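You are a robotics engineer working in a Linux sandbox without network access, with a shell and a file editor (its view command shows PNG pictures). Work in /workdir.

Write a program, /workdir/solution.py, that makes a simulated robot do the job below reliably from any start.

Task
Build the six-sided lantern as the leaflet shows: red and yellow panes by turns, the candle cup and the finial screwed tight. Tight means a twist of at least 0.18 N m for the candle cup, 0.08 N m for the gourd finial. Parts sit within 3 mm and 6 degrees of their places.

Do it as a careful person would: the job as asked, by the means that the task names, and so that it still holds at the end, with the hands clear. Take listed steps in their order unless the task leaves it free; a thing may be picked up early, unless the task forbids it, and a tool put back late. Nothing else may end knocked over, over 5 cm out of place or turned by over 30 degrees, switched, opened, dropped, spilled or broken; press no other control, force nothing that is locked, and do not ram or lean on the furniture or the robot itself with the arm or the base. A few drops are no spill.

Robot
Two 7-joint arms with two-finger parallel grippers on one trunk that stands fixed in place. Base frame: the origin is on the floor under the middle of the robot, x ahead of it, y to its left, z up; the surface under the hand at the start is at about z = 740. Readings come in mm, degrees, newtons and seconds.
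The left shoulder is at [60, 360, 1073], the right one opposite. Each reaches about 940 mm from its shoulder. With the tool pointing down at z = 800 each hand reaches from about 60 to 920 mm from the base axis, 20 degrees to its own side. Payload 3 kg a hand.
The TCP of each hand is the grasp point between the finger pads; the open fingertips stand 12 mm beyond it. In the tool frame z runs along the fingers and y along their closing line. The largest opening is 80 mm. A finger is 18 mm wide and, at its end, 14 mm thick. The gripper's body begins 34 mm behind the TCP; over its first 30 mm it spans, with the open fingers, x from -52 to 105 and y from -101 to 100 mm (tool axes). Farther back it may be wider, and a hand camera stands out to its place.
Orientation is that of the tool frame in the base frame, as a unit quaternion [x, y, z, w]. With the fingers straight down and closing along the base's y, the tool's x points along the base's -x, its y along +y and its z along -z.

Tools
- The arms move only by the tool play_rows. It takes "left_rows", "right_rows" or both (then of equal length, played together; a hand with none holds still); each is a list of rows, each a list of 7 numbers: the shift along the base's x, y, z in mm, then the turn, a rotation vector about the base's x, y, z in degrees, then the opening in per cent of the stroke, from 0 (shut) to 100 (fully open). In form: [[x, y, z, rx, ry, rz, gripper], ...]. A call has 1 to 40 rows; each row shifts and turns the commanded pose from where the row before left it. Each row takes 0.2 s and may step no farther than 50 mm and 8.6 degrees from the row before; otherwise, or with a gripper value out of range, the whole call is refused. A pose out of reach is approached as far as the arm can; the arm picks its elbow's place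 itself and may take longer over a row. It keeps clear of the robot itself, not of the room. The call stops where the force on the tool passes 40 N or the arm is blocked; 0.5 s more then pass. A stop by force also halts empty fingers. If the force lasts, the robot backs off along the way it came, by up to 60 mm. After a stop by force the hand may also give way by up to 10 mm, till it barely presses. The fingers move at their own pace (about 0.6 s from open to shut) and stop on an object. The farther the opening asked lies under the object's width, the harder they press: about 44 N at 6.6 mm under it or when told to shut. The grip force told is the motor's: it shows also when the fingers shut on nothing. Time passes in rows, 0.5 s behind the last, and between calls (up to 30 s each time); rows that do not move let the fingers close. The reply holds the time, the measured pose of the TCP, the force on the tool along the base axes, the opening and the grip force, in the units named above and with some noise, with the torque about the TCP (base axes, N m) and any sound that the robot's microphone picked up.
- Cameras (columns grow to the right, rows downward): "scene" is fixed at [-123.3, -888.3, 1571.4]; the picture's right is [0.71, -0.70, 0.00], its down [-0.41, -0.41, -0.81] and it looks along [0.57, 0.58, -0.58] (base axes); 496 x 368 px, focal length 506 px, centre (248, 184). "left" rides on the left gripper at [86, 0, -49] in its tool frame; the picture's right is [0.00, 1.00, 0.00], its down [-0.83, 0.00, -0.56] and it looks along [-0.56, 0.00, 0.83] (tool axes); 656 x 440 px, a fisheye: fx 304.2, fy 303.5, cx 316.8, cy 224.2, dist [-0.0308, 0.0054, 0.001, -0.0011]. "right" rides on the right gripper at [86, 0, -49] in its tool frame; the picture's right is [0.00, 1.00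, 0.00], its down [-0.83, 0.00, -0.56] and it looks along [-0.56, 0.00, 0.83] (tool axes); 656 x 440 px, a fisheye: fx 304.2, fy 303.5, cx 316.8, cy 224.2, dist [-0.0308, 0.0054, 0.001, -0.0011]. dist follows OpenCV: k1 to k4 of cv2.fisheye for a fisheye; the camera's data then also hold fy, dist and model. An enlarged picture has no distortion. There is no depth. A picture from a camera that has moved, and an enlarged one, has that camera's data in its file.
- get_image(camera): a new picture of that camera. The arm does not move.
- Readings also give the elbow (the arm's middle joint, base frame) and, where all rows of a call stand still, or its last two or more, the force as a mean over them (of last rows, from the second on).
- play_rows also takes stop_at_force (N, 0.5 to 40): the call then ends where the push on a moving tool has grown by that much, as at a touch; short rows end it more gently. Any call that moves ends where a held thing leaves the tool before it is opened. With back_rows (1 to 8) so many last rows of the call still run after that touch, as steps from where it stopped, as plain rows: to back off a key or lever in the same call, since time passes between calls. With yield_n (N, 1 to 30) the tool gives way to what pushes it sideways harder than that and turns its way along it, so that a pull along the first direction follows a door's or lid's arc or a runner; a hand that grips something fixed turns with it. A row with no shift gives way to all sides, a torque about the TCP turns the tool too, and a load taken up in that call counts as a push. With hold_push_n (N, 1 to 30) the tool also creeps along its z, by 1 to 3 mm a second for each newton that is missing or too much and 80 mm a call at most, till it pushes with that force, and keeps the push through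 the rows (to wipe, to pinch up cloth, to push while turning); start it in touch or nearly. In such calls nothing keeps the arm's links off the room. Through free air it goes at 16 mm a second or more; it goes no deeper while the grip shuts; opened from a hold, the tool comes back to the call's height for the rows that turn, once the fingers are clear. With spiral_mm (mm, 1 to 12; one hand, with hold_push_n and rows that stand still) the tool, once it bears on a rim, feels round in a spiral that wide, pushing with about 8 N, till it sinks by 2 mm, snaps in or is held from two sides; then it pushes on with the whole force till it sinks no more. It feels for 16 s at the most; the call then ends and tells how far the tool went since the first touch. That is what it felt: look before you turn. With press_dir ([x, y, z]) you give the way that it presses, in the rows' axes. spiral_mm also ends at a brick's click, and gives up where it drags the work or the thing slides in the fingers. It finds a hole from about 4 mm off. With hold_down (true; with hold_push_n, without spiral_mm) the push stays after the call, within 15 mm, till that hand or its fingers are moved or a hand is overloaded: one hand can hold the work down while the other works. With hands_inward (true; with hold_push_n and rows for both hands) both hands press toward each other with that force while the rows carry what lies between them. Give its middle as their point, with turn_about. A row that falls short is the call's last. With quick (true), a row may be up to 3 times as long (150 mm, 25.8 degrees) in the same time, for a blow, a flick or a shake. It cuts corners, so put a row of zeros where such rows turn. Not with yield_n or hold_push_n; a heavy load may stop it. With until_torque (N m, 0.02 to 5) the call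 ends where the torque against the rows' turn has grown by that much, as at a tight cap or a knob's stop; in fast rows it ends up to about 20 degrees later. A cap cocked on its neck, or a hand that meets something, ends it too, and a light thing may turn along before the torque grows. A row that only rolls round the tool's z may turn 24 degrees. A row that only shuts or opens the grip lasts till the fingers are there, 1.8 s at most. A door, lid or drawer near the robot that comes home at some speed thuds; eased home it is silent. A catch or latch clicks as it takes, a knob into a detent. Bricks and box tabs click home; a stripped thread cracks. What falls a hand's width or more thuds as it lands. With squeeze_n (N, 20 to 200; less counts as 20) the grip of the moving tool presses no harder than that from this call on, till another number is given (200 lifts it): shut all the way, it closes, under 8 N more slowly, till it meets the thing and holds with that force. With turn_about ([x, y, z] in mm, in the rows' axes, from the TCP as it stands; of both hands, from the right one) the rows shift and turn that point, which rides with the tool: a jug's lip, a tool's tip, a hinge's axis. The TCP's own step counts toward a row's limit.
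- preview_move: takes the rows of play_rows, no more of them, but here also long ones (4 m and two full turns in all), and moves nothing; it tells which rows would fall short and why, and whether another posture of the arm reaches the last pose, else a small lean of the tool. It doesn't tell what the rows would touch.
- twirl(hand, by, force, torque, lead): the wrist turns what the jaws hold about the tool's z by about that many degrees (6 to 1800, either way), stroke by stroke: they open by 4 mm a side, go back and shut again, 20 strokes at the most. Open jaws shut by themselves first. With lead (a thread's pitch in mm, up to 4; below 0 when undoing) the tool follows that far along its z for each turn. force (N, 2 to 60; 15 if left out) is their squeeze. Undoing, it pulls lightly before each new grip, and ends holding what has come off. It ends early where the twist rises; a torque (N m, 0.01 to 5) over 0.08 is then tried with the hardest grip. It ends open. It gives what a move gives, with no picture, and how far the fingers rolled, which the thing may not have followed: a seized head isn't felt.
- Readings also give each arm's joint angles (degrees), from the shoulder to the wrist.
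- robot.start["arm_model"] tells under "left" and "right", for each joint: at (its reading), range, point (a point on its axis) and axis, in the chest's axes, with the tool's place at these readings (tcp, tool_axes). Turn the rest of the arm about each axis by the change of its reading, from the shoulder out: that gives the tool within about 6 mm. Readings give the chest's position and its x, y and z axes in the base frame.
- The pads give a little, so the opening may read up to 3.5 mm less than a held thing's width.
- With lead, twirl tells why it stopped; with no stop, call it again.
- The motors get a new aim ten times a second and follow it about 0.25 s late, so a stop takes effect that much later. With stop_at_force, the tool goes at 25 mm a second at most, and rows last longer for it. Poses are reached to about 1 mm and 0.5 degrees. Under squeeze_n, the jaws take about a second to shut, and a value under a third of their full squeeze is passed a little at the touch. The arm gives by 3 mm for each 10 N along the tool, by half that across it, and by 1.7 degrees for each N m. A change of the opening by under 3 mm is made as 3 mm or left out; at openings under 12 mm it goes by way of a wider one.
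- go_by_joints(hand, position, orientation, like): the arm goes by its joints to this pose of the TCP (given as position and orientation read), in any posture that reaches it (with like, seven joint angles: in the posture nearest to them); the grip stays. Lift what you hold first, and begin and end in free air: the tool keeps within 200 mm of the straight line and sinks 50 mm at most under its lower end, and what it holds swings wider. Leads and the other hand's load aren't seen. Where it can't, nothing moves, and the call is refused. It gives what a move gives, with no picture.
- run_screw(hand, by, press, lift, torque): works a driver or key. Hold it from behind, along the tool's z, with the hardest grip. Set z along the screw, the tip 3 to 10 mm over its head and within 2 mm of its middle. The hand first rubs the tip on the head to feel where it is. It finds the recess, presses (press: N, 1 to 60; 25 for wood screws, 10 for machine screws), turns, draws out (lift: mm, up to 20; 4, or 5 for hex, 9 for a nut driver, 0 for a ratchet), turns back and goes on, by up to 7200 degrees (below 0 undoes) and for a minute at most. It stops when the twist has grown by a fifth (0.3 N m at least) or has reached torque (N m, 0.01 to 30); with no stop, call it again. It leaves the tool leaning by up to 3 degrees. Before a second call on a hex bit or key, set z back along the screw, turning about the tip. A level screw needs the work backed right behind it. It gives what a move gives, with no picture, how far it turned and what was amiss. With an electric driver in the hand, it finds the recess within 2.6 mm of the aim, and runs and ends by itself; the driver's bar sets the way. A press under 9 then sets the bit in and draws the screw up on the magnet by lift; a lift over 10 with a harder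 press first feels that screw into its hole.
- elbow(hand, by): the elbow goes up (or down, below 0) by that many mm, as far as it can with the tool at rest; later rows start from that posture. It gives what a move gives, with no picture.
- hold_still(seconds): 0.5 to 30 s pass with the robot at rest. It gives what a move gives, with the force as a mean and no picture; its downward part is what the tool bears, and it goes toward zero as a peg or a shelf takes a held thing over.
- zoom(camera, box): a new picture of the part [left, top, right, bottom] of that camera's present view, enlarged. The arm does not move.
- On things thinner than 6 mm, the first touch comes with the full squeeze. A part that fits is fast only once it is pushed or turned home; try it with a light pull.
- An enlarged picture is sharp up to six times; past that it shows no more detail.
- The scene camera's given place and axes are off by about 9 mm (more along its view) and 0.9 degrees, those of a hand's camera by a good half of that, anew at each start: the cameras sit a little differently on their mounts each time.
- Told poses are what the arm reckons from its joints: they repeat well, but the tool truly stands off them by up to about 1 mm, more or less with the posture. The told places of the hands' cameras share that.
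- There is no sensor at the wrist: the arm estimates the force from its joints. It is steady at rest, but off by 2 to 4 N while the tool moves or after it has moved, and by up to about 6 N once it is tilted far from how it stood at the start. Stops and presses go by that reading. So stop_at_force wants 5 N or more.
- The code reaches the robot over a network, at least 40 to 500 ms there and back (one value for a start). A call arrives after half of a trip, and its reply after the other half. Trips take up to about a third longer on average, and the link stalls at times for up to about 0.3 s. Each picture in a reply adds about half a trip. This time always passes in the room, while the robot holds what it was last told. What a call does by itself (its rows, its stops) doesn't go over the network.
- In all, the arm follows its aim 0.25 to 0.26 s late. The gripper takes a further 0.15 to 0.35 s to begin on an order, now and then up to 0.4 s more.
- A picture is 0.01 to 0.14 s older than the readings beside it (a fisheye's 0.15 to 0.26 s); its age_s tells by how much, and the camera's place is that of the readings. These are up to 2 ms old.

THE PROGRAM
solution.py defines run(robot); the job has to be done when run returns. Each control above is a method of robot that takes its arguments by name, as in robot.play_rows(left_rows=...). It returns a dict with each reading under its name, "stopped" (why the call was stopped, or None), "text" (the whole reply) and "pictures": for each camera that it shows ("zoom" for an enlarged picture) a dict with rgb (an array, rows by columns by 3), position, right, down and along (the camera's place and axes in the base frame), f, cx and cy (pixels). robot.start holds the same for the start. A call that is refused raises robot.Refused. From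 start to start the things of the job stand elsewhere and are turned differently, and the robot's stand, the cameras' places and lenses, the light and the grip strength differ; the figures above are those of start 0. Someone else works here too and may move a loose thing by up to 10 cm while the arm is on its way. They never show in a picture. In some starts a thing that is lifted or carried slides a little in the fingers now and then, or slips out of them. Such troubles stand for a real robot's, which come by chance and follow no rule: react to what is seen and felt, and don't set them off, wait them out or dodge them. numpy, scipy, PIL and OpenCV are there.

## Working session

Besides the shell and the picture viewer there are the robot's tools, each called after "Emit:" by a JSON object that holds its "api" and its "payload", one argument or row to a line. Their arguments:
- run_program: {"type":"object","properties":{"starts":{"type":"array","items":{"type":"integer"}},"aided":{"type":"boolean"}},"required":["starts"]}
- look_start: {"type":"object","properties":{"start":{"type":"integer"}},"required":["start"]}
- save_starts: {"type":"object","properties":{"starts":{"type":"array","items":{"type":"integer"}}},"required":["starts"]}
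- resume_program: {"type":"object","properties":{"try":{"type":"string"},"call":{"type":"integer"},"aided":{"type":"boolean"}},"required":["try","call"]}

Start 0 reads:
t: 0.0
left_position: [481.9, 56.0, 1029.6]
left_orientation: [0.0, 1.0, 0.0, -0.001]
left_wrist_force: [0.0, 0.0, 0.0]
left_torque: [0.0, 0.0, 0.0]
left_grip_width: 79.9
left_gripper_force: 0.1
left_joint angles: [31.2, -2.0, 4.6, 127.3, 0.2, 54.8, 35.7]
left_elbow: [117.2, 318.2, 1391.9]
right_position: [574.6, -357.2, 1034.7]
right_orientation: [0.0, 1.0, 0.001, 0.0]
right_wrist_force: [0.0, 0.0, 0.0]
right_torque: [0.0, 0.0, 0.0]
right_grip_width: 79.9
right_gripper_force: 0.0
right_joint angles: [0.1, -3.3, 0.2, 128.1, 0.1, 55.2, 0.3]
right_elbow: [124.1, -360.1, 1393.0]
chest position: [0.0, -0.1, 1072.9]
chest axes: [[1.0, 0.0004, 0.0], [-0.0004, 1.0, 0.0], [0.0, 0.0, 1.0]]
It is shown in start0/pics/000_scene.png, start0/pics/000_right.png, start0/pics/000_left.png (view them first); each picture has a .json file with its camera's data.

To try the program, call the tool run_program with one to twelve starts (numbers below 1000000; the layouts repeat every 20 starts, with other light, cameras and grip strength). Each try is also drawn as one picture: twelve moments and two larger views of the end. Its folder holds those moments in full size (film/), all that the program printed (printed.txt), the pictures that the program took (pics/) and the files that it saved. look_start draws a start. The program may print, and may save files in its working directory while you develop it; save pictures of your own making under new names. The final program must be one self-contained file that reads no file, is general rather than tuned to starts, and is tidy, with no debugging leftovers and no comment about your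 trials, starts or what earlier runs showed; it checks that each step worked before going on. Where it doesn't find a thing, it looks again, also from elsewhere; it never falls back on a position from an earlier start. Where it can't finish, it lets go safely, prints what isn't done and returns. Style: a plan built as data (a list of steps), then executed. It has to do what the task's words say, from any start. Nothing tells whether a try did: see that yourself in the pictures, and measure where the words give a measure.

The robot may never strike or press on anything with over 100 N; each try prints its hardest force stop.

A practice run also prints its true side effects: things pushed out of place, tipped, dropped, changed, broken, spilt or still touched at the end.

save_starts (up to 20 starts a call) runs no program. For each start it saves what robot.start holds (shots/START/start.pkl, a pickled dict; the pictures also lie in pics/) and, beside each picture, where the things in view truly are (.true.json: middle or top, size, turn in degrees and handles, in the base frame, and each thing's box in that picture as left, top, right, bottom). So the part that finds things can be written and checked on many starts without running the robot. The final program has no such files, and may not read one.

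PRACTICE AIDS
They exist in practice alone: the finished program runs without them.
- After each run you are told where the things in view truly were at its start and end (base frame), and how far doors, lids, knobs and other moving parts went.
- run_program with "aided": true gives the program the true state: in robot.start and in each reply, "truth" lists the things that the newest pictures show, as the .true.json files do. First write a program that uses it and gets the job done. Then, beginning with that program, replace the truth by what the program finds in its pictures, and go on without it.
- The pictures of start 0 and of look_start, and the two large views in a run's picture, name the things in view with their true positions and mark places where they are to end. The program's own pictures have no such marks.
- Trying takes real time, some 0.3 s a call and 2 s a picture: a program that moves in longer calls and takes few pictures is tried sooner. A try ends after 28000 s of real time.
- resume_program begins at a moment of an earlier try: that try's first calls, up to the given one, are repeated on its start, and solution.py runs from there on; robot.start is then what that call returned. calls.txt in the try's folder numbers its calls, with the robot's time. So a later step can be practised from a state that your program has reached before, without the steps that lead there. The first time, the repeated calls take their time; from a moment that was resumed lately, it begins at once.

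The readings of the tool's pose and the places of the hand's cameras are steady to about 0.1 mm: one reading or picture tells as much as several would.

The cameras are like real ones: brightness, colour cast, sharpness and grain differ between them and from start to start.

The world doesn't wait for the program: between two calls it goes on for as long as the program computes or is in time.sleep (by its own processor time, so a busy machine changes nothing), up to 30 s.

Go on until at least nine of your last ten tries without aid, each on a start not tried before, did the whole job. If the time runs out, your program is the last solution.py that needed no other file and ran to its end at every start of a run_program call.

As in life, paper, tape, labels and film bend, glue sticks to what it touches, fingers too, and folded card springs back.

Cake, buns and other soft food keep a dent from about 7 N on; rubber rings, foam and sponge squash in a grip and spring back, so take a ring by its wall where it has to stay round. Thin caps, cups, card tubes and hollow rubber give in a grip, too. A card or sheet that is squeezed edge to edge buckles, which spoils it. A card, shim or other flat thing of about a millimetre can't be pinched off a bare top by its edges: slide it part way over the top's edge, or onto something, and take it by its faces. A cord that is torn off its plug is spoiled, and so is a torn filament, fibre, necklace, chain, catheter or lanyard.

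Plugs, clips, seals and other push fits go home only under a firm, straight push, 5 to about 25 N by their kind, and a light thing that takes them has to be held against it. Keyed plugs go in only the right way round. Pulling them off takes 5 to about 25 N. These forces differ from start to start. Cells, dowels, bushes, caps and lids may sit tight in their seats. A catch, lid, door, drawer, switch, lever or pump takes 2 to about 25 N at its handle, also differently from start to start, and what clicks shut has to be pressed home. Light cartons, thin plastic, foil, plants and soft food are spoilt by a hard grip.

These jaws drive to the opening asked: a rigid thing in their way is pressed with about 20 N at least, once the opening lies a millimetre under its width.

```bash
cd /workdir; ls -laR . | head -50; for f in start0/pics/*.json; do echo $f; cat $f; echo; done; nproc; free -g; python3 -c "import cv2, scipy, numpy; print(cv2.__version__, scipy.__version__, numpy.__version__)"
```

```text
.:
total 16
drwxr-xr-x  4 agent agent 4096 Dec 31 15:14 .
drwxr-xr-x 22 root  root  4096 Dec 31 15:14 ..
drwxr-xr-x  2 agent agent 4096 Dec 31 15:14 pics
drwxr-xr-x  3 agent agent 4096 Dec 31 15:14 start0

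./pics:
total 8
drwxr-xr-x 2 agent agent 4096 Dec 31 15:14 .
drwxr-xr-x 4 agent agent 4096 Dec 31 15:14 ..

./start0:
total 12
drwxr-xr-x 3 agent agent 4096 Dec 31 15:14 .
drwxr-xr-x 4 agent agent 4096 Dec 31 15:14 ..
drwxr-xr-x 2 agent agent 4096 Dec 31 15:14 pics

./start0/pics:
total 1088
drwxr-xr-x 2 agent agent   4096 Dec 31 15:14 .
drwxr-xr-x 3 agent agent   4096 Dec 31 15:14 ..
-rw-r--r-- 1 agent agent    265 Jan  1  1970 000_left.json
-rw-r--r-- 1 agent agent 391073 Jan  1  1970 000_left.png
-rw-r--r-- 1 agent agent    268 Jan  1  1970 000_right.json
-rw-r--r-- 1 agent agent 397275 Jan  1  1970 000_right.png
-rw-r--r-- 1 agent agent    194 Jan  1  1970 000_scene.json
-rw-r--r-- 1 agent agent 302336 Jan  1  1970 000_scene.png
start0/pics/000_left.json
{"position": [395.3, 56.1, 1078.7], "right": [0.0, 1.0, 0.0004], "down": [0.8272, -0.0002, 0.5619], "along": [0.5619, 0.0003, -0.8272], "f": 304.2, "cx": 316.8, "cy": 224.2, "fy": 303.5, "dist": [-0.0308, 0.0054, 0.001, -0.0011], "model": "fisheye", "age_s": 0.223}
start0/pics/000_right.json
{"position": [487.8, -357.7, 1083.3], "right": [0.0014, 1.0, 0.0012], "down": [0.8264, -0.0018, 0.563], "along": [0.563, 0.0002, -0.8264], "f": 304.2, "cx": 316.8, "cy": 224.2, "fy": 303.5, "dist": [-0.0308, 0.0054, 0.001, -0.0011], "model": "fisheye", "age_s": 0.232}
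start0/pics/000_scene.json
{"position": [-123.3, -888.3, 1571.4], "right": [0.7142, -0.7, 0.0], "down": [-0.406, -0.4143, -0.8146], "along": [0.5702, 0.5817, -0.5801], "f": 505.5, "cx": 248.0, "cy": 184.0, "age_s": 0.115}
2
               total        used        free      shared  buff/cache   available
Mem:               3           0           3           0           0           3
Swap:              0           0           0
4.12.0 1.16.1 2.3.5
```

View /workdir/start0/pics/000_scene.png

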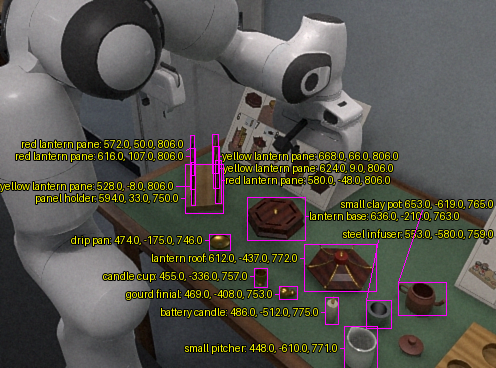

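View /workdir/start0/pics/000_right.png

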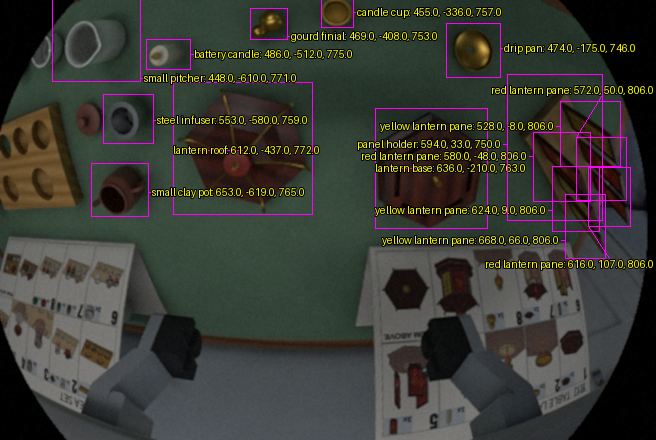

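View /workdir/start0/pics/000_left.png

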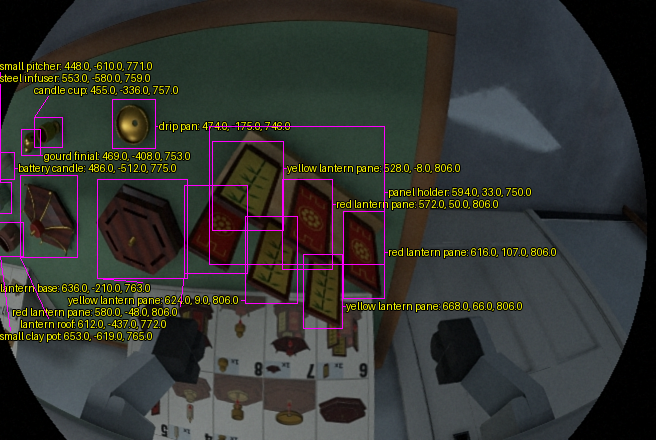

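Emit:
{"api": "save_starts", "payload": {
  "starts": [0,1,2,3,4,5,6,7,8,9,10,11,12,13,14,15,16,17,18,19]
}}

```text
shots/0: start.pkl, pics/000_scene.true.json, pics/000_right.true.json, pics/000_left.true.json
shots/1: start.pkl, pics/000_scene.true.json, pics/000_right.true.json, pics/000_left.true.json
shots/2: start.pkl, pics/000_scene.true.json, pics/000_right.true.json, pics/000_left.true.json
shots/3: start.pkl, pics/000_scene.true.json, pics/000_right.true.json, pics/000_left.true.json
shots/4: start.pkl, pics/000_scene.true.json, pics/000_right.true.json, pics/000_left.true.json
shots/5: start.pkl, pics/000_scene.true.json, pics/000_right.true.json, pics/000_left.true.json
shots/6: start.pkl, pics/000_scene.true.json, pics/000_right.true.json, pics/000_left.true.json
shots/7: start.pkl, pics/000_scene.true.json, pics/000_right.true.json, pics/000_left.true.json
shots/8: start.pkl, pics/000_scene.true.json, pics/000_right.true.json, pics/000_left.true.json
shots/9: start.pkl, pics/000_scene.true.json, pics/000_right.true.json, pics/000_left.true.json
shots/10: start.pkl, pics/000_scene.true.json, pics/000_right.true.json, pics/000_left.true.json
shots/11: start.pkl, pics/000_scene.true.json, pics/000_right.true.json, pics/000_left.true.json
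shots/12: start.pkl, pics/000_scene.true.json, pics/000_right.true.json, pics/000_left.true.json
shots/13: start.pkl, pics/000_scene.true.json, pics/000_right.true.json, pics/000_left.true.json
shots/14: start.pkl, pics/000_scene.true.json, pics/000_right.true.json, pics/000_left.true.json
shots/15: start.pkl, pics/000_scene.true.json, pics/000_right.true.json, pics/000_left.true.json
shots/16: start.pkl, pics/000_scene.true.json, pics/000_right.true.json, pics/000_left.true.json
shots/17: start.pkl, pics/000_scene.true.json, pics/000_right.true.json, pics/000_left.true.json
shots/18: start.pkl, pics/000_scene.true.json, pics/000_right.true.json, pics/000_left.true.json
shots/19: start.pkl, pics/000_scene.true.json, pics/000_right.true.json, pics/000_left.true.json
```

```bash
cd /workdir; ls -R shots/0; cat shots/0/pics/000_scene.true.json; echo; python3 -c "
import pickle
s=pickle.load(open('shots/0/start.pkl','rb'))
for k,v in s.items():
    if k=='pictures':
        for c,p in v.items(): print(c,{kk:(vv if kk!='rgb' else vv.shape) for kk,vv in p.items()})
    else: print(k,':',v)
"
```

```text
shots/0:
pics
start.pkl

shots/0/pics:
000_left.json
000_left.png
000_left.true.json
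000_right.json
000_right.png
000_right.true.json
000_scene.json
000_scene.png
000_scene.true.json
{"time_s": 0.0, "things": [{"name": "lantern base", "centre": [636.0, -210.0, 763.0], "size": [152.0, 132.0, 46.0], "yaw": -173.0, "tilt": 0, "foot_top_z": [740.0, 786.0], "box": [247, 197, 305, 240]}, {"name": "drip pan", "centre": [474.0, -175.0, 746.0], "size": [52.0, 52.0, 12.0], "yaw": 170.0, "tilt": 0, "foot_top_z": [740.0, 752.0], "box": [209, 234, 230, 250]}, {"name": "battery candle", "centre": [486.0, -512.0, 775.0], "size": [22.0, 22.0, 70.0], "yaw": -163.0, "tilt": 0, "foot_top_z": [740.0, 810.0], "box": [325, 297, 338, 324]}, {"name": "red lantern pane", "centre": [616.0, 107.0, 806.0], "size": [50.0, 6.0, 119.0], "yaw": -128.0, "tilt": 6, "foot_top_z": [746.0, 865.0], "box": [190, 135, 194, 175]}, {"name": "yellow lantern pane", "centre": [668.0, 66.0, 806.0], "size": [50.0, 6.0, 119.0], "yaw": -128.0, "tilt": 6, "foot_top_z": [746.0, 865.0], "box": [212, 134, 218, 173]}, {"name": "red lantern pane", "centre": [572.0, 50.0, 806.0], "size": [50.0, 6.0, 119.0], "yaw": -128.0, "tilt": 6, "foot_top_z": [746.0, 865.0], "box": [190, 148, 195, 189]}, {"name": "yellow lantern pane", "centre": [624.0, 9.0, 806.0], "size": [50.0, 6.0, 119.0], "yaw": -128.0, "tilt": 6, "foot_top_z": [746.0, 865.0], "box": [213, 146, 219, 188]}, {"name": "red lantern pane", "centre": [580.0, -48.0, 806.0], "size": [50.0, 6.0, 119.0], "yaw": -128.0, "tilt": 6, "foot_top_z": [746.0, 865.0], "box": [215, 160, 221, 203]}, {"name": "yellow lantern pane", "centre": [528.0, -8.0, 806.0], "size": [50.0, 6.0, 119.0], "yaw": -128.0, "tilt": 6, "foot_top_z": [746.0, 865.0], "box": [191, 162, 195, 205]}, {"name": "lantern roof", "centre": [612.0, -437.0, 772.0], "size": [152.0, 132.0, 64.0], "yaw": -106.0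, "tilt": 0, "foot_top_z": [740.0, 804.0], "box": [304, 244, 376, 291]}, {"name": "candle cup", "centre": [455.0, -336.0, 757.0], "size": [30.0, 30.0, 34.0], "yaw": -30.0, "tilt": 0, "foot_top_z": [740.0, 774.0], "box": [254, 268, 267, 287]}, {"name": "gourd finial", "centre": [469.0, -408.0, 753.0], "size": [27.0, 27.0, 38.0], "yaw": -53.0, "tilt": 90, "foot_top_z": [740.0, 767.0], "box": [279, 286, 297, 299]}, {"name": "panel holder", "centre": [594.0, 33.0, 750.0], "size": [204.0, 100.0, 20.0], "yaw": -128.0, "tilt": 0, "foot_top_z": [740.0, 760.0], "box": [185, 164, 223, 213]}, {"name": "steel infuser", "centre": [553.0, -580.0, 759.0], "size": [48.0, 48.0, 39.0], "yaw": -90.0, "tilt": 0, "foot_top_z": [740.0, 779.0], "box": [366, 300, 391, 328]}, {"name": "small clay pot", "centre": [653.0, -619.0, 765.0], "size": [101.0, 58.0, 50.0], "yaw": -78.0, "tilt": 0, "foot_top_z": [740.0, 790.0], "box": [398, 282, 446, 315]}, {"name": "small pitcher", "centre": [448.0, -610.0, 771.0], "size": [54.0, 54.0, 62.0], "yaw": -110.0, "tilt": 0, "foot_top_z": [740.0, 802.0], "box": [344, 326, 377, 368]}]}
stopped : None
text : t: 0.0
left_position: [481.9, 56.0, 1029.6]
left_orientation: [0.0, 1.0, 0.0, -0.001]
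left_wrist_force: [0.0, 0.0, 0.0]
left_torque: [0.0, 0.0, 0.0]
left_grip_width: 79.9
left_gripper_force: 0.1
left_joint angles: [31.2, -2.0, 4.6, 127.3, 0.2, 54.8, 35.7]
left_elbow: [117.2, 318.2, 1391.9]
right_position: [574.6, -357.2, 1034.7]
right_orientation: [0.0, 1.0, 0.001, 0.0]
right_wrist_force: [0.0, 0.0, 0.0]
right_torque: [0.0, 0.0, 0.0]
right_grip_width: 79.9
right_gripper_force: 0.0
right_joint angles: [0.1, -3.3, 0.2, 128.1, 0.1, 55.2, 0.3]
right_elbow: [124.1, -360.1, 1393.0]
chest position: [0.0, -0.1, 1072.9]
chest axes: [[1.0, 0.0004, 0.0], [-0.0004, 1.0, 0.0], [0.0, 0.0, 1.0]]
t : 0.0
left_position : [481.9, 56.0, 1029.6]
left_orientation : [0.0, 1.0, 0.0, -0.001]
left_wrist_force : [0.0, 0.0, 0.0]
left_torque : [0.0, 0.0, 0.0]
left_grip_width : 79.9
left_gripper_force : 0.1
left_joint angles : [31.2, -2.0, 4.6, 127.3, 0.2, 54.8, 35.7]
left_elbow : [117.2, 318.2, 1391.9]
right_position : [574.6, -357.2, 1034.7]
right_orientation : [0.0, 1.0, 0.001, 0.0]
right_wrist_force : [0.0, 0.0, 0.0]
right_torque : [0.0, 0.0, 0.0]
right_grip_width : 79.9
right_gripper_force : 0.0
right_joint angles : [0.1, -3.3, 0.2, 128.1, 0.1, 55.2, 0.3]
right_elbow : [124.1, -360.1, 1393.0]
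chest position : [0.0, -0.1, 1072.9]
chest axes : [[1.0, 0.0004, 0.0], [-0.0004, 1.0, 0.0], [0.0, 0.0, 1.0]]
scene {'position': array([-123.3, -888.3, 1571.4]), 'right': array([ 0.7142, -0.7   ,  0.    ]), 'down': array([-0.406 , -0.4143, -0.8146]), 'along': array([ 0.5702,  0.5817, -0.5801]), 'f': 505.5, 'cx': 248.0, 'cy': 184.0, 'age_s': 0.115, 'rgb': (368, 496, 3)}
right {'position': array([ 487.8, -357.7, 1083.3]), 'right': array([0.0014, 1.    , 0.0012]), 'down': array([ 0.8264, -0.0018,  0.563 ]), 'along': array([ 5.630e-01,  2.000e-04, -8.264e-01]), 'f': 304.2, 'cx': 316.8, 'cy': 224.2, 'fy': 303.5, 'dist': array([-0.0308,  0.0054,  0.001 , -0.0011]), 'model': 'fisheye', 'age_s': 0.232, 'rgb': (440, 656, 3)}
left {'position': array([ 395.3,   56.1, 1078.7]), 'right': array([0.e+00, 1.e+00, 4.e-04]), 'down': array([ 8.272e-01, -2.000e-04,  5.619e-01]), 'along': array([ 5.619e-01,  3.000e-04, -8.272e-01]), 'f': 304.2, 'cx': 316.8, 'cy': 224.2, 'fy': 303.5, 'dist': array([-0.0308,  0.0054,  0.001 , -0.0011]), 'model': 'fisheye', 'age_s': 0.223, 'rgb': (440, 656, 3)}
arm_model : {'left': {'at': [31.22, -1.99, 4.56, 127.31, 0.21, 54.77, 35.65], 'range': [[-164.0, 164.0], [-99.0, 99.0], [-164.0, 164.0], [6.0, 174.0], [-164.0, 164.0], [-33.0, 179.0], [-209.0, 119.0]], 'point': [[60.0, 360.0, 0.0], [60.0, 360.0, 0.0], [50.6, 365.7, 315.8], [117.5, 317.5, 318.7], [410.7, 106.8, 164.0], [410.7, 106.8, 164.0], [482.0, 55.6, 56.8]], 'axis': [[0.0, 0.0, -1.0], [0.5183, 0.8552, 0.0], [0.0298, -0.018, -0.9994], [0.5845, 0.8114, 0.0028], [-0.663, 0.4756, 0.5781], [0.5828, 0.8126, -0.0002], [0.0014, -0.0008, 1.0]], 'slides': [False, False, False, False, False, False, False], 'tcp': [481.9, 55.7, -43.2], 'tool_axes': [[-1.0, -0.0001, 0.0014], [-0.0001, 1.0, 0.0008], [-0.0014, 0.0008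, -1.0]]}, 'right': {'at': [0.11, -3.32, 0.17, 128.15, 0.11, 55.17, 0.26], 'range': [[-164.0, 164.0], [-99.0, 99.0], [-164.0, 164.0], [6.0, 174.0], [-164.0, 164.0], [-33.0, 179.0], [-209.0, 119.0]], 'point': [[60.0, -360.0, 0.0], [60.0, -360.0, 0.0], [41.7, -360.0, 315.5], [124.1, -359.6, 320.2], [486.4, -357.9, 168.7], [486.4, -357.9, 168.7], [574.4, -357.5, 61.7]], 'axis': [[0.0, 0.0, 1.0], [-0.0019, 1.0, 0.0], [-0.0579, -0.0001, 0.9983], [-0.0048, 1.0, -0.0002], [0.8209, 0.0038, -0.5711], [-0.0037, 1.0, 0.0014], [0.0, 0.0014, -1.0]], 'slides': [False, False, False, False, False, False, False], 'tcp': [574.4, -357.3, -38.3], 'tool_axes': [[-1.0, 0.0008, 0.0], [0.0008, 1.0, 0.0014], [0.0, 0.0014, -1.0]]}}
```

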